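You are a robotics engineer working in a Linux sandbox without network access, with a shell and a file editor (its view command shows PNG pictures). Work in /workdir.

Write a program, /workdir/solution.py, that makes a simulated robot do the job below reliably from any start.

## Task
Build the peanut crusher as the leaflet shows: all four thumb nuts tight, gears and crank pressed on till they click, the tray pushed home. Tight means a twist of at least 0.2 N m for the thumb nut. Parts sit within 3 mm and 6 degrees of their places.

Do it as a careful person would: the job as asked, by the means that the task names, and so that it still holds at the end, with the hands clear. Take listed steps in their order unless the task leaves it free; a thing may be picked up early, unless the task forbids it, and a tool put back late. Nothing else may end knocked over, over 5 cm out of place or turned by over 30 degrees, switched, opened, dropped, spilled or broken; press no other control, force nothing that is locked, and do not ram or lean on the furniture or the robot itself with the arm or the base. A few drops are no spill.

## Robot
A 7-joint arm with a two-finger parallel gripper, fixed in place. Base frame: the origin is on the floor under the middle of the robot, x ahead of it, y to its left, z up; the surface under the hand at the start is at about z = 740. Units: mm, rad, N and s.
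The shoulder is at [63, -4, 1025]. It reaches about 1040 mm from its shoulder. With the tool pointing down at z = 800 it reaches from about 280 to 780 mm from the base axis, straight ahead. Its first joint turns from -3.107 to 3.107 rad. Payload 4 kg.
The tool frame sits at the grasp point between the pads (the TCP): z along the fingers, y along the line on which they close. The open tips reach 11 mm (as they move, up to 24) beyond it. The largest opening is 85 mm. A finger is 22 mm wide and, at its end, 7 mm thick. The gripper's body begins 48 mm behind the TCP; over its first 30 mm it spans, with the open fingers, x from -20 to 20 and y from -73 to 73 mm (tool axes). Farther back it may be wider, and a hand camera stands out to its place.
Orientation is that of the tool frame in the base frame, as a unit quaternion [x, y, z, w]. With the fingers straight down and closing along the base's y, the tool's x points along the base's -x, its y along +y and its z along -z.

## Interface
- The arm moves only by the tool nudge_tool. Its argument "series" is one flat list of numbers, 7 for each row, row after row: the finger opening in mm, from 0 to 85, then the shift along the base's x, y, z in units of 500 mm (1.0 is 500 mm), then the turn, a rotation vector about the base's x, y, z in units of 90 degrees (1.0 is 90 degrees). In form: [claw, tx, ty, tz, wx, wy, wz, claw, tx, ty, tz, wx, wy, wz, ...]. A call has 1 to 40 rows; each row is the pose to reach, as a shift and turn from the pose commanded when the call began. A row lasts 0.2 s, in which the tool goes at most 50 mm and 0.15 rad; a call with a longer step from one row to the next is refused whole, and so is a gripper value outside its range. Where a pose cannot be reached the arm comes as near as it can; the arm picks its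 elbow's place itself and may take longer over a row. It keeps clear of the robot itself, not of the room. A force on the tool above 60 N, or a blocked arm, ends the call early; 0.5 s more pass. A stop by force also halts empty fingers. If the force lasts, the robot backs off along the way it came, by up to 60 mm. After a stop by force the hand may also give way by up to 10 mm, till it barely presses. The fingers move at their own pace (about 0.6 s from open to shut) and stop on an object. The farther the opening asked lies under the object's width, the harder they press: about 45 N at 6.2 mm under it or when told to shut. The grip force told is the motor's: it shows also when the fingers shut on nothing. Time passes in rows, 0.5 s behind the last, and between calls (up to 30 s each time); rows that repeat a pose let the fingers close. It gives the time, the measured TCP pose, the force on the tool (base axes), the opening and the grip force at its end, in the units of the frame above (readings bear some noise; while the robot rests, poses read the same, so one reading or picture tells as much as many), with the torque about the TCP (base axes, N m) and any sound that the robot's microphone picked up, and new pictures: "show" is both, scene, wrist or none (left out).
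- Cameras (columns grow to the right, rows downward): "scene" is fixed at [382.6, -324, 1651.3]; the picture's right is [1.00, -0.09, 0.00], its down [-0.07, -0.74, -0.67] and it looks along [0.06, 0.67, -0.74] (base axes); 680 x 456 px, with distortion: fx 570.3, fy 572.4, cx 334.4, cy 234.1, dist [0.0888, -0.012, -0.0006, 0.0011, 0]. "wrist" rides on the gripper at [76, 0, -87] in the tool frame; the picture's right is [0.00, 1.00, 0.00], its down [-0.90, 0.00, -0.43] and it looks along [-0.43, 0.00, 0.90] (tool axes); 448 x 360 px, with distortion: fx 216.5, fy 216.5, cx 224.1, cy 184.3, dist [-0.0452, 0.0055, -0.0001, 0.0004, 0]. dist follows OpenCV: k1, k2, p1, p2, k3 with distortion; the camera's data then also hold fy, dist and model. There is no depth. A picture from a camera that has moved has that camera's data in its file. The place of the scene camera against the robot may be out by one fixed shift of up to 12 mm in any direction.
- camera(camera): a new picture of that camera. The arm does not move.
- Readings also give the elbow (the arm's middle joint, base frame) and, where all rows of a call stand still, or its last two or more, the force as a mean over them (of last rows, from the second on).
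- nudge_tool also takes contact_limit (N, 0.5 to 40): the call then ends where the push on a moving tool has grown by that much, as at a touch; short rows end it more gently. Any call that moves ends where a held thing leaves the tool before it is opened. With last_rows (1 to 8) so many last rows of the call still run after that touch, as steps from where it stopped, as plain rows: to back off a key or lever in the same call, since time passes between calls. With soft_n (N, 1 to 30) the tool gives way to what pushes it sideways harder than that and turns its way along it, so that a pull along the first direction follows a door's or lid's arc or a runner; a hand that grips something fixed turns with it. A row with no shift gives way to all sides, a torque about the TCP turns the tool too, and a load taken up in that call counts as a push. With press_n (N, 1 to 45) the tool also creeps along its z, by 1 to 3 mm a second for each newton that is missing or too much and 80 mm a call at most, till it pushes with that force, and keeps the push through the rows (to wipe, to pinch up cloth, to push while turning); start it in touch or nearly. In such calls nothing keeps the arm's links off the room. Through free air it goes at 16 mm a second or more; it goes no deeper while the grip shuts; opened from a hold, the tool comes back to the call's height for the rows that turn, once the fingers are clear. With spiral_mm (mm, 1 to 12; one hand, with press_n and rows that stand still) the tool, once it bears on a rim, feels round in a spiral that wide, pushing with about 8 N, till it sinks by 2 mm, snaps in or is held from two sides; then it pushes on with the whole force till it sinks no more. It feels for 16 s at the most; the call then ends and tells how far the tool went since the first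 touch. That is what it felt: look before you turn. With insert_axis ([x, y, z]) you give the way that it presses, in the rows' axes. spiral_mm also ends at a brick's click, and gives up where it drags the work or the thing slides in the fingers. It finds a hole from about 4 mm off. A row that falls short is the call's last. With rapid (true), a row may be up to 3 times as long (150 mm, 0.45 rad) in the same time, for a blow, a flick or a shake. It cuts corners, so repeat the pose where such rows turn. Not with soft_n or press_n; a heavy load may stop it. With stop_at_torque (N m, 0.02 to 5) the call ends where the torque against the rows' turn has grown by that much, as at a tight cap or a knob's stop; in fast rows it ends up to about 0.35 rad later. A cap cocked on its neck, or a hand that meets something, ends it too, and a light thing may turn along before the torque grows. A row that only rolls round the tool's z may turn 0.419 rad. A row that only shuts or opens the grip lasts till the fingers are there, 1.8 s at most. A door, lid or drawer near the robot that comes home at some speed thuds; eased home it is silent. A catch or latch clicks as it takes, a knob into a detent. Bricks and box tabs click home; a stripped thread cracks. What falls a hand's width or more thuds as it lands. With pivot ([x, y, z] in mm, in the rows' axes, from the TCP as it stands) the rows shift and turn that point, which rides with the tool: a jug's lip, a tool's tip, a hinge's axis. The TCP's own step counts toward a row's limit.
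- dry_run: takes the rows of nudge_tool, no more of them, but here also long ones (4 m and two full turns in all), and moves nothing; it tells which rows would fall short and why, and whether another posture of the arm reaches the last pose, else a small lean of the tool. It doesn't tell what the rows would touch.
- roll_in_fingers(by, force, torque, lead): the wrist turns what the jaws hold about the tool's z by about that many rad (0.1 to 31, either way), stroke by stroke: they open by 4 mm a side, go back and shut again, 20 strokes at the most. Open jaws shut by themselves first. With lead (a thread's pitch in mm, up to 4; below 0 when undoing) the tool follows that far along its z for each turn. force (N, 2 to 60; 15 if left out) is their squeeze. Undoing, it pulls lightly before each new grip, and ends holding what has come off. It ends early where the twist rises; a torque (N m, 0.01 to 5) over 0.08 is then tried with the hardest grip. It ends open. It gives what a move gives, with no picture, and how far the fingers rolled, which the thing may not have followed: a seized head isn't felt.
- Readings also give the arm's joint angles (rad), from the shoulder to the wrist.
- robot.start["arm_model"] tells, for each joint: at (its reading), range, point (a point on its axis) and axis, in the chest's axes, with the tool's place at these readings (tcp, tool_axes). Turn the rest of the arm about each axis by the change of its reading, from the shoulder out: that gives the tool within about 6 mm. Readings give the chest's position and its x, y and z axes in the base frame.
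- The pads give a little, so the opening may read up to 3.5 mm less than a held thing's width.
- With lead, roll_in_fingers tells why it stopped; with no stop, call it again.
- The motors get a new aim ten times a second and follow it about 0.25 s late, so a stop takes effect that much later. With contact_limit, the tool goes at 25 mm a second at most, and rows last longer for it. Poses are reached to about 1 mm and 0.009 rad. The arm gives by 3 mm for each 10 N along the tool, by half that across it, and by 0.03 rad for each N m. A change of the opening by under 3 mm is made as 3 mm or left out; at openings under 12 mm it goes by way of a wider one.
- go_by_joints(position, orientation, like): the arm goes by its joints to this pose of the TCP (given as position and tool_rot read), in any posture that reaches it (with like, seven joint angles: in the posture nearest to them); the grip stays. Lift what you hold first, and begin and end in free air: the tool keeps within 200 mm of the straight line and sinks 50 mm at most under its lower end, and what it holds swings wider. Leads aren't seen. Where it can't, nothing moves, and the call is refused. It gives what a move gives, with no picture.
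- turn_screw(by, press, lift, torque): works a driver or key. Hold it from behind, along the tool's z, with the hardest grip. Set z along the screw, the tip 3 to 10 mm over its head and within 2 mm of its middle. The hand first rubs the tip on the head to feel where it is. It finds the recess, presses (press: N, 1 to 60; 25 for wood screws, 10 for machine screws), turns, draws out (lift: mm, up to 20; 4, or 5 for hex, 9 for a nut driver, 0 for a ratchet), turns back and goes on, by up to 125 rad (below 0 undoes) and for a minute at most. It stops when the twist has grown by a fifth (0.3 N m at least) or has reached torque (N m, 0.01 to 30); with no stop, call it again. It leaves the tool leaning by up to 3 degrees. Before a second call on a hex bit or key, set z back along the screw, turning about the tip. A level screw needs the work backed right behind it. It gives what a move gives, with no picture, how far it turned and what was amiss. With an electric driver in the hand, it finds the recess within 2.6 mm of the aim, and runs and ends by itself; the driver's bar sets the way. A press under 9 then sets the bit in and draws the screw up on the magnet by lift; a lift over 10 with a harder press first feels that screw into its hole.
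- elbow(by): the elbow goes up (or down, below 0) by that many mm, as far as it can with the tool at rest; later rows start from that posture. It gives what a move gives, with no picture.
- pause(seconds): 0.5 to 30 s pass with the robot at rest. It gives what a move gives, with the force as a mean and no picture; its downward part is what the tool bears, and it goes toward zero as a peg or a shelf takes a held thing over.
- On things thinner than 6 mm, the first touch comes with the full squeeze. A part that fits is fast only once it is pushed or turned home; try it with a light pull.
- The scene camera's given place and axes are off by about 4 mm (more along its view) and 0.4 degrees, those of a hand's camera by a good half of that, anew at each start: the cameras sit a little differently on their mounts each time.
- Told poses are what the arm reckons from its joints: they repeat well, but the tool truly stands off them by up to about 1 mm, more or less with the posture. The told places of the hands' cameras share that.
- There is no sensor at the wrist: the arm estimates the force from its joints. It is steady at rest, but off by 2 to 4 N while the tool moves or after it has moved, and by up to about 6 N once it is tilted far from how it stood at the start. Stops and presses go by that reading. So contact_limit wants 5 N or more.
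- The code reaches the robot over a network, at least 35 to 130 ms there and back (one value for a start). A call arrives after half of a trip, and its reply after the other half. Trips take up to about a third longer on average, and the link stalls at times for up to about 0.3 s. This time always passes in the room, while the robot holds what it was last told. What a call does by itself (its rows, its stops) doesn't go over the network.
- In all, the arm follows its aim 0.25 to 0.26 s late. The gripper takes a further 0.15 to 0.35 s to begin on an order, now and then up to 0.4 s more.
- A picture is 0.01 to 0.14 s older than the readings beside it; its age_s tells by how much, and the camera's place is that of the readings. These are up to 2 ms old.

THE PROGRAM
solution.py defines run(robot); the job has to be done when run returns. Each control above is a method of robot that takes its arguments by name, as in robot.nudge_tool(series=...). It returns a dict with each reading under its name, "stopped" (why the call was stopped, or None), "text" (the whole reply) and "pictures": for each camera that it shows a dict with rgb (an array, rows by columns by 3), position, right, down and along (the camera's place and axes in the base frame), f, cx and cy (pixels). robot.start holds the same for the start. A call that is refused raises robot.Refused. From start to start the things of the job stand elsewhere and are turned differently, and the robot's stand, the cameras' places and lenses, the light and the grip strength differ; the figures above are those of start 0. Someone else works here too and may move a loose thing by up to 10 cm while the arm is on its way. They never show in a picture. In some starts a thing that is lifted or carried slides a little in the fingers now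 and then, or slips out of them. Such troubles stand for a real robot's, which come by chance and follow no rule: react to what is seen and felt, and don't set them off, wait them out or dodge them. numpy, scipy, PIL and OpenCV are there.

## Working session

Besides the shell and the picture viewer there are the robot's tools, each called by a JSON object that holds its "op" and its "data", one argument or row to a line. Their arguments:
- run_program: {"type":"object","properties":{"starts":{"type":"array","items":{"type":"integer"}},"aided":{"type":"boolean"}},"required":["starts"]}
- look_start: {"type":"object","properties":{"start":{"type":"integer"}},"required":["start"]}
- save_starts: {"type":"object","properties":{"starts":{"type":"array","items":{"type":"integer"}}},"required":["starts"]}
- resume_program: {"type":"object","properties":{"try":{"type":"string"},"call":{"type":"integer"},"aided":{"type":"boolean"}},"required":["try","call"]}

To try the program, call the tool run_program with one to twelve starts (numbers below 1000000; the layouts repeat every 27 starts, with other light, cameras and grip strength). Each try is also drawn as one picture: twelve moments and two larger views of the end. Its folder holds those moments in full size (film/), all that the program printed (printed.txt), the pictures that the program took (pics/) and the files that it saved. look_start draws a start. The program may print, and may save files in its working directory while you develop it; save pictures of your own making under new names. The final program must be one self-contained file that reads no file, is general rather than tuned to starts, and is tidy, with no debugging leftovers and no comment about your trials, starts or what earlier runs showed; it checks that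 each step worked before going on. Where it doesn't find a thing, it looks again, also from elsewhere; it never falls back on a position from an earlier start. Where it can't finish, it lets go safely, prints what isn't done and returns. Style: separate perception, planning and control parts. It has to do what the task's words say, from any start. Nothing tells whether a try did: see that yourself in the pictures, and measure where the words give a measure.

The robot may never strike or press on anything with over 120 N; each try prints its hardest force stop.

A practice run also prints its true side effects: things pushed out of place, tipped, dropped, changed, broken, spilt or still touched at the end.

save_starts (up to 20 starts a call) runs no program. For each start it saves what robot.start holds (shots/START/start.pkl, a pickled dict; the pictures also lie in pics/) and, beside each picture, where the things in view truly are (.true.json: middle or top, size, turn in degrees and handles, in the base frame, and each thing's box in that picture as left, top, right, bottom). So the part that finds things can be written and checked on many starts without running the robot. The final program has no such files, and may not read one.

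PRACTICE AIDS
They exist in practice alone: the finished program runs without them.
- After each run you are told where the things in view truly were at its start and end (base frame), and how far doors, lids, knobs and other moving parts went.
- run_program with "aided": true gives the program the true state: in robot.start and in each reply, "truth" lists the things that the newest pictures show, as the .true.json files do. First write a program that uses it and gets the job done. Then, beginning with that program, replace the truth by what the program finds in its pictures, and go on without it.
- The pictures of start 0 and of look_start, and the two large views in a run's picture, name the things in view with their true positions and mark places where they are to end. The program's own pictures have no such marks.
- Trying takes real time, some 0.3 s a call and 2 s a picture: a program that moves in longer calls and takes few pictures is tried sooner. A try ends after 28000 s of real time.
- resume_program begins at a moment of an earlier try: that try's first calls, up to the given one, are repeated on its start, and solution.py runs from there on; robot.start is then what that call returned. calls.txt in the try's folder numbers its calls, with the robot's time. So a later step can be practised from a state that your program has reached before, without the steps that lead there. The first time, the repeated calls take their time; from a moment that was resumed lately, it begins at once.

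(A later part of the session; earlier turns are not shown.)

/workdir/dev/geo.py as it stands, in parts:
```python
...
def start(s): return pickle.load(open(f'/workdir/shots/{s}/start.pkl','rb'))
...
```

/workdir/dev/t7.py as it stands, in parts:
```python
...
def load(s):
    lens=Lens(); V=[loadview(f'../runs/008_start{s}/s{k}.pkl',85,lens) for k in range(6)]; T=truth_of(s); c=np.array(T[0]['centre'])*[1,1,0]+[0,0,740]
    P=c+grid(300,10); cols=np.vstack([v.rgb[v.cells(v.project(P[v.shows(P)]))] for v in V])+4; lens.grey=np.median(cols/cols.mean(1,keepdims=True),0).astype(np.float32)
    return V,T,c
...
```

```bash
cd /workdir && cat solution.py | tail -60; for f in dev/e7.py dev/e8.py dev/e9.py dev/e10.py dev/t6.py dev/t7.py dev/t8.py dev/t10.py dev/lay.py; do echo "## $f"; cat $f; done; ls runs; ls runs/008_start109
```

```text
        s.last=x; s.p=np.array(x['position'],float); s.R=Rot.from_quat(x['tool_rot']).as_matrix(); s.q=np.array(x['joint angles']); return x
    def sync(s): s.cp=s.p.copy(); s.cR=s.R.copy()
    def rows(s,poses,**k):
        rows=[[w,*((p-s.cp)/500),*(Rot.from_matrix(R@s.cR.T).as_rotvec()/(np.pi/2))] for p,R,w in poses]
        x=s.take(s.r.nudge_tool(series=[float(v) for r in rows for v in r],**k))
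        p,R,w=poses[-1]; s.cp,s.cR=p,R
        e=np.linalg.norm(s.p-p); er=Rot.from_matrix(s.R@R.T).as_rotvec()
        print('go',np.round(p,1),'err',np.round(s.p-p,1),'rot',np.round(er,3),x['stopped'],x.get('heard',''),'F',x['force'],'w',x['gripper_width'],x['grasp_force'],'t',x['time'],'q',s.q)
        if x['stopped'] or 'out of reach' in x['text']: print('   TEXT',x['text'].replace('\n',' | ')); s.sync()
        return x
    def go(s,p,R=None,w=None,step=45,astep=0.14,hold=0,**k):
        R=s.cR if R is None else R; p=np.asarray(p,float)
        if w is not None: s.w=w
        d=p-s.cp; rv=Rot.from_matrix(R@s.cR.T).as_rotvec()
        n=int(max(1,np.ceil(np.linalg.norm(d)/step),np.ceil(np.linalg.norm(rv)/astep)))
        return s.rows([(s.cp+d*min(i+1,n)/n,Rot.from_rotvec(rv*min(i+1,n)/n).as_matrix()@s.cR,s.w) for i in range(n+hold)],**k)
    def heading(s): y=s.cR[:,1]; return np.arctan2(y[0],-y[1])
    def turn_to(s,p,h,tilt=0):
        h0=s.heading(); az0=np.arctan2(s.cp[1],s.cp[0]-60); az1=np.arctan2(p[1],p[0]-60)
        h0=az0+s.q[6]+wrap(h0-az0-s.q[6]); h1=az1+wrap(h-az1)
        n=int(np.ceil(abs(h1-h0)/2.6+1e-9)); p0=s.cp.copy()
        for i in range(1,n+1): x=s.go(p0+(np.asarray(p)-p0)*i/n,down(h0+(h1-h0)*i/n,tilt*(i==n)))
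        return x
    def snap(s,name,cam='wrist'):
        x=s.r.camera(camera=cam); pickle.dump((x['pictures'][cam],s.last['position'],s.last['tool_rot'],x.get('truth')),open(f'{name}.pkl','wb')); return x
F0=np.array([643.5,85.8,740]); FY=np.radians(-142.7); FR=Rz(FY); OFF=np.array([.4,.5,0])
def fp(x,y,z): return F0+FR@np.array([x,y,z],float)
def tip(w): return 11+np.sqrt(57.5**2-(w/2-5.5)**2)-44
def besth(h,p,per=np.pi):
    az=np.arctan2(p[1],p[0]-60); return az+(h-az+per/2)%per-per/2
def txt(x): print('   T:',x['text'].replace('\n',' | ')[:900])
def rise(a,z):
    if a.cp[2]<z-1: a.go([a.cp[0],a.cp[1],z])
def pick(a,xy,h,w,tipz,name,wo=None,sq=8):
    p=np.array([xy[0],xy[1],740+tipz+tip(w)])+OFF
    rise(a,930); a.w=wo or w+16; a.turn_to([p[0],p[1],930],h); a.go(p+[0,0,50],hold=1); a.snap(name+'_pre'); a.go(p,step=20,hold=1)
    a.go(p,w=max(w-sq,0),hold=4); a.go(p+[0,0,40],step=20,hold=1); a.snap(name+'_held'); return p
def carry(a,p,h,z=930):
    rise(a,z); a.turn_to([p[0],p[1],z],h)
def toolR(z,y): z=unit(z); y=unit(y); return np.array([np.cross(y,z),y,z]).T
def rep(a,t,tag=''):
    x=a.last; print('@',tag,'left',np.round((a.p-t)@FR,2),'F',np.round(np.array(x.get('mean force',x['force']))@FR,1),'w',x['gripper_width'],'heard',x.get('heard'),'stop',x['stopped'],'t',x['time'])
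def jgo(a,p,R,like):
    x=a.take(a.r.go_by_joints(position=[float(v) for v in p],orientation=[float(v) for v in Rot.from_matrix(R).as_quat()],like=[float(v) for v in like])); a.cp=np.array(p,float); a.cR=R; print('jgo',a.p-p,a.q,x['stopped'],x.get('heard')); return x
def run(robot):
    import contextlib
    global F0
    F0=np.array([643.6,84.9,740])
    with open('log.txt','w') as f, contextlib.redirect_stdout(f):
        a=Arm(robot); X,Y,Z=FR.T; a.w=16; w=28.1; RH=a.cR.copy(); qh=a.q.copy()
        t=fp(65+2+tip(w),-18.7,101); a.cp=t.copy()
        a.go(t-X*7,hold=3); a.go(t-X*3,hold=1); a.go(t-X*3,w=36,hold=3); a.go(t+X*45,hold=1); a.go(t+X*45,w=15,hold=3)
        t=fp(77+tip(15),-18.7,101); t0=t.copy()
        for off,D in ((14,14),(14,22),(14,32),(14,45)):
            a.go(t+X*off,hold=2)
            x=a.rows([(t-X*D,RH,15),(t+X*off,RH,15),(t+X*off,RH,15)],**({'rapid':True} if off+D>49 else {})); rep(a,t,('jab',D))
            h=x.get('heard')
            a.go(t-X*60,step=4,contact_limit=6); a.sync(); rep(a,t0,'touch'); t=t+X*((a.p-t)@X)
            if h: break
        a.go(a.p+X*40,hold=1); a.snap('after')
## dev/e7.py
def tiltR(h,ax,ang): return Rot.from_rotvec(unit(ax)*ang).as_matrix()@down(h)
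def run(robot):
    import contextlib
    with open('log.txt','w') as f, contextlib.redirect_stdout(f):
        a=Arm(robot)
        xy=(585,191); pick(a,xy,besth(np.radians(-17+90),xy),21,4,'blk3')
        t=fp(50.5,18.7,88+4+tip(21)); carry(a,t,besth(FY+np.pi/2,t)); a.go(t+[0,0,32],hold=1)
        x=a.go(t+[0,0,-3],step=5,contact_limit=8); print('depth left',a.p[2]-t[2])
        a.go(a.cp,w=32,hold=3); rise(a,930)
        # rollers: long end direction
        e=np.array([np.cos(np.radians(-23)),np.sin(np.radians(-23))])
        for name,c,off,sy,tl in(('sil',(364,207),16.5,-1,0),('blk',(384,276),8,1,55)):
            print('==',name)
            xy=np.array(c)-e*off
            pick(a,xy,np.radians(157),35,25-8,name,wo=50,sq=12)
            ax=fp(0,sy*18.7,101); R=tiltR(FY+np.pi,FR[:,0],-np.radians(tl)); t=ax-R[:,2]*(tip(35)-8)
            carry(a,ax,FY+np.pi,950); a.go(t+[0,0,45],R,hold=1); a.snap(name+'_hover'); a.go(t+[0,0,16],hold=1)
            x=a.go(t+[0,0,-4],step=5,contact_limit=8); print('depth left',a.p[2]-t[2]); a.snap(name+'_in')
            a.go(a.p,w=42,hold=3); a.go(a.cp-R[:,2]*60,step=15); a.go(ax+[0,0,100],down(FY+np.pi),hold=1); a.snap(name+'_done')
        for k,(xy,yw,sx) in enumerate((((512,291),-140,-1),((409,554),-112,1))):
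            print('== bar',k)
            pick(a,xy,besth(np.radians(yw+90),xy),16,5.5,f'bar{k}',sq=16)
            t=fp(sx*50.5,0,112+5.5+tip(16)); carry(a,t,besth(FY+np.pi/2,t)); a.go(t+[0,0,27],hold=1); a.snap(f'bar{k}_hover')
            x=a.go(t+[0,0,-3],step=5,contact_limit=8); print('depth left',a.p[2]-t[2])
            if a.p[2]>t[2]+3:
                x=a.go(a.cp,hold=3,press_n=12,spiral_mm=4); txt(x); a.sync(); print('depth left',a.p[2]-t[2])
            a.go(a.p,w=24,hold=3); rise(a,940); a.snap(f'bar{k}_done')
        print('== nut')
        xy=(476,411); pick(a,xy,besth(0,xy),24,4,'nut0',sq=8)
        t=fp(50.5,48,131+4+tip(24)); carry(a,t,besth(FY+np.pi/2,t)); a.go(t+[0,0,10],hold=1); a.snap('nut0_hover')
        x=a.go(t+[0,0,-10],step=3,contact_limit=6); print('depth left',a.p[2]-t[2]); a.snap('nut0_touch')
        for i in range(3):
            x=a.take(robot.roll_in_fingers(by=25,lead=1.0,torque=0.3)); txt(x); print(x['text'][-600:]); a.sync(); print('depth',a.p[2]-t[2]); a.snap(f'nut0_r{i}')
## dev/e8.py
def toolR(z,y): z=unit(z); y=unit(y); return np.array([np.cross(y,z),y,z]).T
def run(robot):
    import contextlib
    global F0
    F0=np.array([643.3,85.1,740])
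    with open('log.txt','w') as f, contextlib.redirect_stdout(f):
        a=Arm(robot); rise(a,950)
        X,Y,Z=FR.T
        for name,xy,w,sy,ang in(('white',(506,189),30,-1,30),('blue',(609,-79),46,1,60)):
            print('==',name)
            pick(a,xy,besth(0,xy),w,2,name,sq=14); print('width',a.last['gripper_width']); w=a.last['gripper_width']
            rise(a,930)
            # camera side (tool x) leans from straight up by ang toward the back
            tx=np.cos(np.radians(ang))*Z+np.sin(np.radians(ang))*Y; R=toolR(-X,np.cross(-X,tx))
            t=fp(65+2+tip(w),sy*18.7,101); h=t+X*45
            a.turn_to([h[0],h[1],930],np.radians(20)); x=a.go(h+[0,0,70],R); a.go(h,R,hold=1); a.snap(name+'_hover'); a.snap(name+'_sc','scene')
            x=a.go(t-X*6,step=4,contact_limit=6); txt(x); print('left',(a.p-t)@FR); a.snap(name+'_touch')
            x=a.go(a.cp,hold=3,press_n=10,spiral_mm=3); txt(x); a.sync(); print('left',(a.p-t)@FR); a.snap(name+'_p10')
            for F in(14,18,24):
                x=a.go(a.cp,hold=12,press_n=F); txt(x); a.sync(); print('left',(a.p-t)@FR)
                if 'click' in x['text']: break
            a.snap(name+'_on')
            a.go(a.p,w=w+8,hold=3); a.go(a.cp+X*50,step=15,hold=1); a.snap(name+'_done'); a.go(a.cp+[0,0,70]); a.go([h[0],h[1],950],down(np.radians(20)))
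## dev/e9.py
def run(robot):
    import contextlib
    global F0
    F0=np.array([643.3,85.1,740])
    with open('log.txt','w') as f, contextlib.redirect_stdout(f):
        a=Arm(robot); X,Y,Z=FR.T; a.w=16; w=28.1; R0=a.cR.copy()
        t=fp(65+2+tip(w),-18.7,101)
        a.go(t+X*14,hold=2); a.go(t,step=4,hold=2); rep(a,t)
        a.go(t-X*7,hold=8); rep(a,t,'push')
        for an in(.25,-.25,0):
            a.go(a.cp,Rot.from_rotvec(X*an).as_matrix()@R0,astep=.04,hold=3); rep(a,t,an)
        for d,dz in ((-7,-3),(-8,-5),(-9,-6),(-10,-7),(-11,-8),(-12,-9),(-13,-9),(-14,-9)):
            a.go(t+X*d+Z*dz,hold=3); rep(a,t,(d,dz))
            if a.last.get('heard') or a.last['stopped']: break
        a.snap('pressed'); a.go(t,hold=3); rep(a,t); a.sync()
        for d in (2,4):
            a.go(t+X*d,hold=3); rep(a,t,d)
        a.snap('pulled')
## dev/e10.py
def run(robot):
    import contextlib
    global F0
    F0=np.array([643.6,84.9,740])
    with open('log.txt','w') as f, contextlib.redirect_stdout(f):
        a=Arm(robot); X,Y,Z=FR.T; rise(a,950)
        for k,(xy,sx,sy) in enumerate((((294,443),-1,-1),((306,387),1,-1),((330,477),-1,1))):
            pick(a,xy,besth(0,xy),24,4,f'nut{k+1}',sq=8)
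            t=fp(sx*50.5,sy*48,131+4+tip(24)); carry(a,t,besth(FY+np.pi/2,t)); a.go(t+[0,0,10],hold=1); a.snap(f'nut{k+1}_hover')
            x=a.go(t+[0,0,-10],step=3,contact_limit=6); rep(a,t,'touch')
            for i in range(4):
                x=a.take(robot.roll_in_fingers(by=31,lead=1.1,torque=0.3)); a.sync(); rep(a,t,(x['fingers rolled'],x['strokes']))
                if x['stopped']: break
            a.snap(f'nut{k+1}_done'); a.w=36; rise(a,950)
        xy=(506,189); pick(a,xy,besth(0,xy),30,2,'white',sq=14); w=a.last['gripper_width']; rise(a,950)
        ang=60; tx=np.cos(np.radians(ang))*Z+np.sin(np.radians(ang))*Y; R=toolR(-X,np.cross(-X,tx))
        t=fp(65+2+tip(w),-18.7,101); h=t+X*45
        x=a.take(robot.go_by_joints(position=list(h+[0,0,70]),orientation=list(Rot.from_matrix(R).as_quat()),like=[-.6,.8,0,2.3,-1.7,1.6,0])); txt(x); a.cp=h+[0,0,70]; a.cR=R
        a.go(h,R,hold=1); a.snap('white_hover'); a.snap('white_sc','scene')
        a.go(t+X*14,hold=2); a.go(t,step=4,hold=2); rep(a,t)
        for d in(-3,-5,-7,0): a.go(t+X*d,hold=4); rep(a,t,d)
        a.snap('white_on')
## dev/t6.py
from lib import *
def views_of(s): return [loadview(f'../runs/008_start{s}/s{k}.pkl') for k in range(6)]
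def truth_of(s):
    T=[]
    for f in [f's{k}' for k in range(6)]+['sc0','sc5']:
        for t in pickle.load(open(f'../runs/008_start{s}/{f}.pkl','rb'))[3]:
            if not any(o['name']==t['name'] and o['centre']==t['centre'] for o in T): T.append(t)
    return T
if __name__=='__main__':
  ims=[]
  for s in range(109,115):
    V=views_of(s); T=truth_of(s); c=np.array(T[0]['centre'])*[1,1,0]+[0,0,740]
    P=c+grid(350,10); cols=[]
    for v in V:
        sh=v.shows(P); 
        if sh.any(): cols.append(v.read(v.rgb,v.project(P[sh])[None])[0])
    cols=np.vstack(cols); L=np.log(cols+4); ch=np.median(L-L.mean(1,keepdims=True),0); print(s,np.median(cols,0),ch,[round(v.grain,2) for v in V])
    for v in V[2:4]:
        L=np.log(cv2.GaussianBlur(v.rgb,(0,0),.6)+4)-ch; rgb=np.exp(L); hsv=cv2.cvtColor((rgb/255).astype(np.float32),cv2.COLOR_RGB2HSV)
        o=hsv.copy(); o[...,2]=1; ims.append((cv2.cvtColor(o,cv2.COLOR_HSV2RGB)*255).astype(np.uint8))
  sheet(ims,4)
## dev/t7.py
from lib import *
from t6 import truth_of
def load(s):
    lens=Lens(); V=[loadview(f'../runs/008_start{s}/s{k}.pkl',85,lens) for k in range(6)]; T=truth_of(s); c=np.array(T[0]['centre'])*[1,1,0]+[0,0,740]
    P=c+grid(300,10); cols=np.vstack([v.rgb[v.cells(v.project(P[v.shows(P)]))] for v in V])+4; lens.grey=np.median(cols/cols.mean(1,keepdims=True),0).astype(np.float32)
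    return V,T,c
if __name__=='__main__':
  ims=[]
  for s in map(int,sys.argv[1:]):
    V,T,c=load(s); t=time.time(); pv=PlanView(V,c,650,752); print('plan',time.time()-t)
    im=np.dstack([pv.mean(lambda v,_,p:v.rgb[...,k][v.cells(p)]) for k in range(3)]); ims.append((255*(im/255)**.7).astype(np.uint8))
    for cols in (('white','green','black'),('wood','brass','blue')): ims.append((np.dstack([pv.mean(lambda v,_,p:v.colours[k][v.cells(p)]) for k in cols])*255).astype(np.uint8))
  sheet(ims,6)
## dev/t8.py
from t7 import *
PATCH={FRAME:170,BLOCK:28,BLACK:45,SILVER:35,BAR:40,NUT:25,WHITE:29,BLUE:44,CRANK:26,TRAY:100,HOPPER:110}
for k,p in PATCH.items(): k.patch=p
ims=[];cr=[]
for s in map(int,sys.argv[1:]):
    V,T,c=load(s); t=time.time(); lens=V[0].lens; pv=PlanView(V,c,650,752)
    F=find_parts(FRAME,V,pv,c,[]); print(s,'frame',[round(float(f[0]),2) for f in F],ypr(F[0][1]),T[0]['centre'],T[0]['yaw'],round(time.time()-t,1))
    fr=Thing(FRAME.shape,F[0][1]); C=[]
    for k in range(4):
        d=pickle.load(open(f'../runs/008_start{s}/c{k}.pkl','rb')); C.append(View(d[0],tool_of(d),(85,50,25,85)[k]+.1,lens))
    learn_mount(C,fr); print('  mount',ypr(lens.mount),ypr(fr.pose),round(time.time()-t,1))
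    things=[fr]; L=find_leaflets(V,c,things); print('  leaf',[(round(float(a),2),ypr(p)[[0,1,3]].round().tolist()) for a,p in L[:5]],round(time.time()-t,1)); things.append(Thing(LEAFLET,L[0][1]))
    for k in (TRAY,BLACK,BAR,BLUE,HOPPER,SILVER,CRANK,WHITE,BLOCK,NUT):
        if k in(TRAY,HOPPER,SILVER,CRANK): pv=PlanView(V,c,650,752,things)
        F=find_parts(k,V,pv,c,things,TABLE+7.5*(k in(BLACK,SILVER))); n=0; out=[]
        for q,p in F:
            if any(overlap(k.shape,p,o) or norm(o.centre-apply(p,k.shape.centre))<10 for o in things): continue
            e=min([norm(np.array(t['centre'][:2])-apply(p,k.shape.centre)[:2]) for t in T if t['name']==k.name]+[999])
            if k is CRANK and len(out)<3 or k is SILVER and len(out)<1:
                v=best_views(V,apply(p,k.shape.centre),things,1)[0]; cr.append(label(overlay(v,[Thing(k.shape,p)],things,size=300),'%d %.2f e%.2f c%.2f'%(s,q,edge_match([v],k.shape,p,things)[0],colour_match([v],k.shape,p,things)[0])))
            if n<len(k.seats): things.append(Thing(k.shape,p,k)); n+=1; out.append(f'{q:.2f}({e:.1f})')
            else: out.append(f'[{q:.2f}]')
        if k is SILVER: b=[t for t in things if t.kind is BLACK][0]; things.append(Thing(ROLLER_REST,shift(-25*Z)@blend(b.pose,things[-1].pose,.5)))
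        print('  ',k.name,*out[:7],round(time.time()-t,1))
    ims+=[overlay(v,things,things,1.4) for v in V[2:5]]
sheet(cr,6)
## dev/t10.py
from lib import *
rng=np.random.default_rng(0); e=0
for i in range(200):
    q=rng.uniform([-1,.2,-.5,.5,-2,-1.9,-2.8],[1,1.2,.5,2.3,2,1.9,2.8]); T=tool_pose(q); e=max(e,max(abs(tool_pose(j)-T).max() for j in postures(T)))
print(e, ypr(tool_pose([0.637, 0.234, -0.045, 1.365, 0.01, 1.545, 2.463])))
t=time.time(); [postures(T) for i in range(200)]; print((time.time()-t)/200)
print({tuple(pickle.load(open(f'../shots/{s}/start.pkl','rb'))['chest position']) for s in range(40)})
pl=Planner([],None,np.array([0,.6,0,1.4,0,1.1,0]),.16)
crusher=lambda F:[Thing(FRAME.shape,F,FRAME)]+[Thing(k.shape,F@s,k,s) for k in STEPS for s in k.seats]
F=shift((620,0,740))@turn(Z*-130*DEG); C=crusher(F)
for k,th in enumerate(C[1:],1):
    t=time.time(); P=Planner(C[:k],None,pl.joints,.16); s=P.place(th.kind,F,th.seat,th.kind.holds)
    print(th.kind.name,s and (round(s.cost,2),s.opening-s.hold.width,(inv(F)@s.tool)[:3,[0,2]].T.ravel(),s.start_joints),round(time.time()-t,2))
    if th.kind in PRESSED: s=P.push(th,F); print('   push',s and (round(s.cost,2),(inv(F)@s.tool)[:3,[0,2]].T.ravel(),s.start_joints))
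## dev/lay.py
import json,numpy as np,os,pickle
def things(s):
    out=[]
    for k in (s%27,s%27+27):
        for f in ('scene','wrist'):
            p=f'/workdir/shots/{k}/pics/000_{f}.true.json'
            if os.path.exists(p):
                for t in json.load(open(p))['things']:
                    if not any(o['name']==t['name'] and o['centre']==t['centre'] for o in out): out.append(t)
    return out
if __name__=='__main__':
  import collections
  R=collections.defaultdict(list)
  for s in range(27):
    T=things(s); f=[t for t in T if t['name']=='crusher frame'][0]; c=np.array(f['centre'][:2])-[60,0]; az=np.degrees(np.arctan2(c[1],c[0]))
    P=np.array([t['centre'][:2] for t in T])-[60,0]; A=np.degrees(np.arctan2(P[:,1],P[:,0])); r=np.hypot(*P.T)
    print(s,len(T),'frame r %d az %d rel %d'%(np.hypot(*c),az,(f['yaw']-az+180)%360-180),'az %d..%d r %d..%d'%(A.min(),A.max(),r.min(),r.max()),[(t['name'].split()[-1],int(x)) for t,x in zip(T,r) if x>725])
003_start4
004_start0
005_start0
006_start0
007_start0
008_start109
008_start110
008_start111
008_start112
008_start113
008_start114
009_start114
010_start114
011_start114
012_start114
013_start114
014_start114
015_start114
016_start114
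017_start114
018_start114
019_start114
020_start114
021_start114
022_start114
c0.pkl
c1.pkl
c2.pkl
c3.pkl
calls.txt
film
film.png
log.txt
pics
printed.txt
s0.pkl
s1.pkl
s2.pkl
s3.pkl
s4.pkl
s5.pkl
sc0.pkl
sc5.pkl
solution.py
start.pkl
```

View /workdir/start0/pics/000_scene.png

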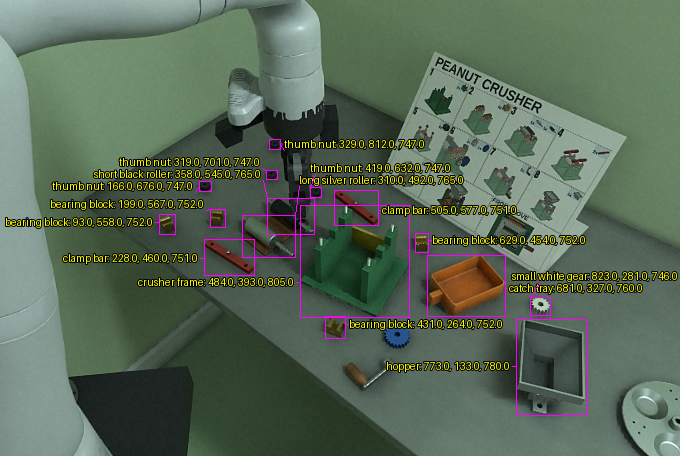

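```bash
cd /workdir && python3 -c "
import pickle
d=pickle.load(open('runs/008_start109/c0.pkl','rb'))
print({k:v for k,v in d[0].items() if k!='rgb'}); print(d[1],d[2])
s=pickle.load(open('shots/0/start.pkl','rb')); print(s.keys())
"; grep -h '^go' runs/010_start114/log.txt | cut -c1-170 | sed -n 1,45p; grep -h "T:" runs/014_start114/log.txt | head -3; cat runs/008_start109/solution.py | tail -28
```

```text
{'position': array([ 536. ,  380.5, 1006.7]), 'right': array([ 2.544e-01,  9.671e-01, -6.000e-04]), 'down': array([ 0.8718, -0.229 ,  0.4331]), 'along': array([ 0.4187, -0.1108, -0.9013]), 'f': 216.5, 'cx': 224.1, 'cy': 184.3, 'fy': 216.5, 'dist': array([-0.0452,  0.0055, -0.0001,  0.0004,  0.    ]), 'model': 'radial', 'age_s': 0.043}
[610.0, 362.3, 919.9] [0.129, 0.992, -0.001, 0.001]
dict_keys(['stopped', 'text', 'time', 'position', 'tool_rot', 'force', 'moment', 'gripper_width', 'grasp_force', 'joint angles', 'elbow', 'chest position', 'chest axes', 'pictures', 'arm_model'])
go [585.4 191.5 930. ] err [-0.1  0.7 -1.2] rot [-0.003 -0.002  0.006] None F [-1.1, 3.0, 1.0] w 37.4 0.1 t 82.5 q [ 0.084  0.745 -0.525  1.241  0.372  1.246  0.67 ]
go [585.4 191.5 818.3] err [-0.2  0.2 -1.2] rot [-0.003 -0.002  0.   ] None F [-0.2, 0.1, 1.0] w 37.4 0.0 t 83.9 q [ 0.101  0.873 -0.466  1.381  0.429  0.988  0.614]
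go [585.4 191.5 768.3] err [-1.3  1.8 -1.2] rot [-0.008 -0.006  0.003] None F [-1.1, 5.0, 3.0] w 37.4 0.4 t 85.3 q [ 0.124  0.941 -0.429  1.417  0.464  0.88   0.583]
go [585.4 191.5 768.3] err [-0.8  0.6 -1. ] rot [-0.004 -0.005  0.   ] None F [-3.4, 3.0, 2.2] w 20.7 36.2 t 87.2 q [ 0.119  0.942 -0.431  1.417  0.461  0.88   0.586]
go [585.4 191.5 808.3] err [ 0.  -0.3 -1.1] rot [ 0.001 -0.002  0.   ] None F [-1.6, 2.6, 0.4] w 20.7 36.7 t 88.4 q [ 0.103  0.885 -0.457  1.388  0.429  0.965  0.614]
go [585.4 191.5 930. ] err [-0.2 -0.3 -1. ] rot [-0.  0.  0.] None F [-1.3, 0.2, -0.5] w 20.7 36.7 t 89.6 q [ 0.077  0.747 -0.531  1.241  0.37   1.248  0.668]
go [614.7  40.3 930. ] err [-0.2 -0.4 -1.1] rot [-0.002  0.001  0.004] None F [-0.6, 0.2, 1.2] w 20.7 36.5 t 93.3 q [ 0.087  0.675  0.03   1.269 -0.017  1.199 -0.972]
go [614.7  40.3 888.3] err [-0.6 -0.3 -1.9] rot [-0.002  0.001  0.001] None F [-0.8, 1.4, 0.7] w 20.7 36.4 t 94.3 q [ 0.089  0.719  0.031  1.333 -0.021  1.091 -0.972]
go [614.7  40.3 853.3] err [0.2 0.8 1.7] rot [-0.002  0.001  0.004] None F [-1.2, 0.9, 4.5] w 20.7 35.9 t 96.2 q [ 0.075  0.759  0.009  1.367 -0.005  1.018 -0.984]
go [614.7  40.3 853.3] err [0.1 0.8 1.7] rot [-0.002  0.001  0.001] None F [-0.7, 0.9, 0.9] w 32.4 0.0 t 98.4 q [ 0.077  0.757  0.009  1.368 -0.005  1.018 -0.984]
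go [614.7  40.3 930. ] err [-0.3  0.3 -0.6] rot [-0.001 -0.002  0.001] None F [1.5, 2.0, 1.7] w 32.4 0.0 t 99.5 q [ 0.079  0.675  0.014  1.267 -0.009  1.199 -0.983]
go [481.9 127.1 930. ] err [-0.5  0.3 -1.1] rot [-0.002 -0.005 -0.001] None F [-0.7, 0.0, 0.6] w 50.3 0.1 t 102.8 q [-0.024  0.473 -0.461  1.702  0.244  1.019  0.389]
go [349.2 213.9 930. ] err [-0.4  0.3 -1.1] rot [ 0.006 -0.001  0.005] None F [1.0, 1.0, 1.0] w 50.3 0.0 t 106.2 q [-0.122  0.459 -1.031  1.941  0.466  1.     1.621]
go [349.2 213.9 830.2] err [-0.6 -0.4 -1.2] rot [ 0.006 -0.001  0.001] None F [-1.0, 1.0, 2.2] w 50.3 0.1 t 107.5 q [ 0.047  0.621 -0.826  2.084  0.691  0.728  1.422]
go [349.2 213.9 780.2] err [-0.6 -0.  -1.4] rot [ 0.006 -0.001  0.001] None F [-0.5, -0.2, 2.1] w 50.3 0.1 t 108.9 q [ 0.145  0.712 -0.688  2.126  0.831  0.59   1.304]
go [349.2 213.9 780.2] err [-0.6 -0.1 -1.3] rot [ 0.006 -0.001  0.001] None F [-0.7, -0.3, 2.6] w 34.7 45.6 t 110.9 q [ 0.145  0.712 -0.688  2.126  0.831  0.59   1.304]
go [349.2 213.9 820.2] err [-0.   0.8 -0.6] rot [0.006 0.001 0.001] None F [1.1, 0.0, -3.8] w 34.7 46.2 t 112.0 q [ 0.068  0.641 -0.799  2.089  0.716  0.703  1.401]
go [349.2 213.9 950. ] err [-0.2  0.1 -0.4] rot [ 0.006 -0.001  0.003] None F [-0.1, 2.3, -4.0] w 34.7 45.8 t 113.2 q [-0.152  0.426 -1.058  1.902  0.422  1.056  1.662]
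go [632.2 100.7 950. ] err [ 0.2  0.5 -0.6] rot [-0.001 -0.009  0.003] None F [-1.0, 2.1, -1.0] w 34.7 45.8 t 116.9 q [ 0.007  0.744 -0.349  1.117  0.244  1.311  0.321]
go [632.2 100.7 901.2] err [-0.2  0.  -0.7] rot [-0.002 -0.001  0.003] None F [-1.9, 0.8, -1.1] w 34.7 45.5 t 118.0 q [-0.005  0.794 -0.363  1.19   0.278  1.204  0.293]
go [632.2 100.7 872.2] err [-0.2 -0.4 -0.9] rot [-0.002 -0.001  0.   ] None F [-0.8, 0.8, -1.5] w 34.7 46.2 t 119.0 q [-0.003  0.826 -0.354  1.23   0.288  1.136  0.286]
go [632.2 100.7 852.2] err [0.8 0.  3.2] rot [-0.001 -0.003  0.   ] None F [-0.9, -0.3, 4.2] w 34.7 45.9 t 120.4 q [-0.002  0.843 -0.347  1.25   0.293  1.096  0.279]
go [633.  100.7 855.4] err [ 0.4  0.3 -1.4] rot [-0.001 -0.003  0.   ] None F [-0.7, 1.1, 1.7] w 42.1 0.0 t 121.8 q [ 0.     0.845 -0.347  1.25   0.293  1.093  0.279]
go [633.  100.7 915.4] err [-0.5 -0.3 -0.5] rot [-0.001 -0.003  0.   ] None F [0.1, 1.3, -0.5] w 42.1 0.0 t 123.1 q [-0.002  0.778 -0.36   1.171  0.267  1.234  0.302]
go [632.2 100.7 941. ] err [-0.4  0.3 -0.7] rot [-0.001 -0.003  0.001] None F [-1.5, 2.7, 1.9] w 42.1 0.1 t 124.1 q [ 0.002  0.756 -0.361  1.129  0.258  1.297  0.311]
go [377.  279.6 930. ] err [-0.5  0.1 -1.5] rot [ 0.003 -0.007  0.003] None F [-0.4, -0.3, 3.0] w 49.9 0.0 t 127.7 q [ 0.089  0.583 -0.967  1.752  0.541  1.091  1.508]
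go [377.  279.6 830.2] err [-0.8  0.2 -1.5] rot [ 0.002 -0.002 -0.001] None F [-1.2, 1.8, 2.0] w 49.9 0.1 t 129.0 q [ 0.187  0.728 -0.819  1.878  0.702  0.852  1.37 ]
go [377.  279.6 780.2] err [-0.2 -0.2 -1. ] rot [ 0.002 -0.002 -0.001] None F [-0.8, 2.1, 0.9] w 49.9 0.0 t 130.4 q [ 0.244  0.808 -0.726  1.915  0.799  0.735  1.293]
go [377.  279.6 780.2] err [-0.1 -0.3 -1.1] rot [ 0.002 -0.002 -0.001] None F [-0.9, 2.4, 1.2] w 34.7 45.6 t 132.6 q [ 0.244  0.808 -0.726  1.915  0.799  0.735  1.293]
go [377.  279.6 820.2] err [-0.1 -0.  -0.6] rot [ 0.002 -0.002 -0.001] None F [-0.3, 0.3, -3.2] w 34.7 45.7 t 133.7 q [ 0.199  0.74  -0.799  1.885  0.719  0.827  1.358]
go [377.  279.6 950. ] err [ 0.1  0.4 -0.6] rot [ 0.002 -0.002 -0.001] None F [-0.7, 2.5, -1.9] w 34.7 46.2 t 135.1 q [ 0.07   0.564 -0.995  1.71   0.513  1.152  1.529]
go [654.8  70.9 950. ] err [-0.1  0.4 -1. ] rot [-0.003 -0.005 -0.002] None F [-1.9, 2.2, -1.0] w 34.7 46.0 t 138.6 q [-0.037  0.794 -0.356  1.019  0.26   1.363  0.377]
go [662.4  61.  894.7] err [-3.8  3.5 14.1] rot [-0.223 -0.175 -0.002] None F [-1.1, -0.2, -0.1] w 34.7 46.3 t 140.4 q [-0.173  1.346 -0.648  0.187  0.063  2.053  0.55 ]
go [662.4  61.  865.7] err [-0.1 -0.2 -0.2] rot [ 0.001  0.002 -0.006] None F [0.2, -0.3, -3.1] w 34.7 45.7 t 141.5 q [-0.192  1.386 -0.634  0.243  0.066  1.972  0.581]
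go [662.4  61.  845.7] err [-0.5  1.2 17.6] rot [-0.001  0.007 -0.008] stopped in row 3: the force on the tool changed by as much as was asked; the commanded pose now lie
go [661.9  62.2 863.3] err [-0.1 -1.1 -1.1] rot [ 0.003 -0.004  0.008] None F [-1.1, -0.2, 2.2] w 42.1 0.1 t 144.5 q [-0.19   1.389 -0.63   0.244  0.066  1.969  0.588]
go [691.7  23.1 897.7] err [-25.7  33.  -30.7] rot [ 0.003 -0.004  0.008] None F [-0.6, 0.1, 2.6] w 41.7 0.1 t 145.2 q [-0.155  1.438 -0.623  0.084  0.07   2.068  0.599]
go [654.8  70.9 941. ] err [-0.2 -0.3  0.4] rot [-0.001 -0.004  0.   ] None F [-1.3, 0.3, 2.6] w 42.1 0.0 t 147.2 q [-0.103  0.824 -0.508  1.035  0.375  1.36   0.312]
go [512.4 291.5 930. ] err [-0.2 -1.3  1.1] rot [-0.006 -0.004 -0.007] None F [-2.2, 1.4, 2.8] w 32.0 0.1 t 150.0 q [ 0.48   0.641 -0.164  1.342  0.113  1.168 -1.536]
go [512.4 291.5 819.9] err [-0.3 -1.1 -0. ] rot [-0.004 -0.003 -0.003] None F [-1.1, 1.3, 1.9] w 31.6 0.0 t 151.4 q [ 0.492  0.777 -0.136  1.477  0.127  0.895 -1.546]
go [512.4 291.5 769.9] err [-0.5 -1.   0.2] rot [-0.004 -0.003 -0.003] None F [-1.4, -0.7, 2.9] w 31.6 0.1 t 152.8 q [ 0.489  0.857 -0.143  1.508  0.159  0.787 -1.573]
go [512.4 291.5 769.9] err [-0.5 -1.   0.3] rot [-0.003 -0.005 -0.003] None F [-0.5, -0.4, 2.5] w 16.0 45.8 t 154.7 q [ 0.489  0.857 -0.141  1.508  0.159  0.785 -1.573]
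go [512.4 291.5 809.9] err [-0.5 -1.5  0.6] rot [-0.004 -0.003 -0.003] None F [-1.0, 0.6, -0.9] w 16.0 46.2 t 155.8 q [ 0.485  0.792 -0.148  1.485  0.143  0.874 -1.559]
go [512.4 291.5 930. ] err [-0.6 -0.9  0.5] rot [-0.005 -0.002 -0.003] None F [-1.2, 0.6, 0.3] w 16.0 45.4 t 157.0 q [ 0.485  0.641 -0.154  1.339  0.105  1.171 -1.527]
go [683.7 116.4 930. ] err [ 0.4 -1.1  0.5] rot [ 0.004 -0.002 -0.003] None F [1.0, -0.3, 1.6] w 16.0 45.0 t 158.8 q [ 0.129  0.887 -0.134  0.857  0.103  1.401 -1.155]
   T: time: 1007.9 | position: [524.8, 17.3, 911.5] | tool_rot: [0.692, -0.139, 0.467, -0.532] | force: [1.4, 0.8, -1.3] | moment: [-0.11, 0.17, 0.04] | gripper_width: 28.1 | grasp_force: 45.6 | joint angles: [-0.641, 1.119, 0.031, 2.353, -1.813, 1.684, 2.407] | elbow: [360.1, -231.0, 1208.2] | chest position: [0.2, 0.0, 1024.7] | chest axes: [[1.0, 0.0, 0.0], [0.0, 1.0, 0.0], [0.0, 0.0, 1.0]]
        if w is not None: s.w=w
        d=p-s.cp; rv=Rot.from_matrix(R@s.cR.T).as_rotvec()
        n=int(max(1,np.ceil(np.linalg.norm(d)/step),np.ceil(np.linalg.norm(rv)/astep)))
        return s.rows([(s.cp+d*min(i+1,n)/n,Rot.from_rotvec(rv*min(i+1,n)/n).as_matrix()@s.cR,s.w) for i in range(n+hold)],**k)
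    def heading(s): y=s.cR[:,1]; return np.arctan2(y[0],-y[1])
    def turn_to(s,p,h,tilt=0):
        h0=s.heading(); az0=np.arctan2(s.cp[1],s.cp[0]-60); az1=np.arctan2(p[1],p[0]-60)
        h0=az0+s.q[6]+wrap(h0-az0-s.q[6]); h1=az1+wrap(h-az1)
        n=int(np.ceil(abs(h1-h0)/2.6+1e-9)); p0=s.cp.copy()
        for i in range(1,n+1): x=s.go(p0+(np.asarray(p)-p0)*i/n,down(h0+(h1-h0)*i/n,tilt*(i==n)))
        return x
    def snap(s,name,cam='wrist'):
        x=s.r.camera(camera=cam); pickle.dump((x['pictures'][cam],s.last['position'],s.last['tool_rot'],x.get('truth')),open(f'{name}.pkl','wb')); return x
def run(robot):
    import io,contextlib
    with open('log.txt','w') as f, contextlib.redirect_stdout(f):
        a=Arm(robot); fr=[t for t in robot.start['truth'] if t['name']=='crusher frame'][0]; c=np.array(fr['centre']); az=np.arctan2(c[1],c[0]-60)
        pickle.dump(robot.start,open('start.pkl','wb'))
        for k,d in enumerate((55,33,11,-11,-33,-55)):
            h=az+np.radians(d); e=np.array([np.cos(h),np.sin(h),0]); t=np.array([-e[1],e[0],0]); al=unit(e*.21-[0,0,1]); dn=-t; C=np.array([np.cross(dn,al),dn,al]); u,_,v=np.linalg.svd(C.T@CAM_R); R=u@v
            p=np.array([60,0,1150])+e*450-R@CAM_P
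            if k==0: a.turn_to(p,h+np.pi/2)
            a.go(p,R,hold=1); a.snap(f's{k}')
            if k in(0,5): a.snap(f'sc{k}','scene')
        for k,(d,w) in enumerate(((2.3,85),(.8,50),(-.8,25),(-2.3,85))):
            p=np.array([c[0],c[1],920.]); 
            if k==0: a.turn_to(p+[0,0,30],az+d)
            a.w=w; a.turn_to(p,az+d); a.go(a.cp,hold=3); a.snap(f'c{k}')
```

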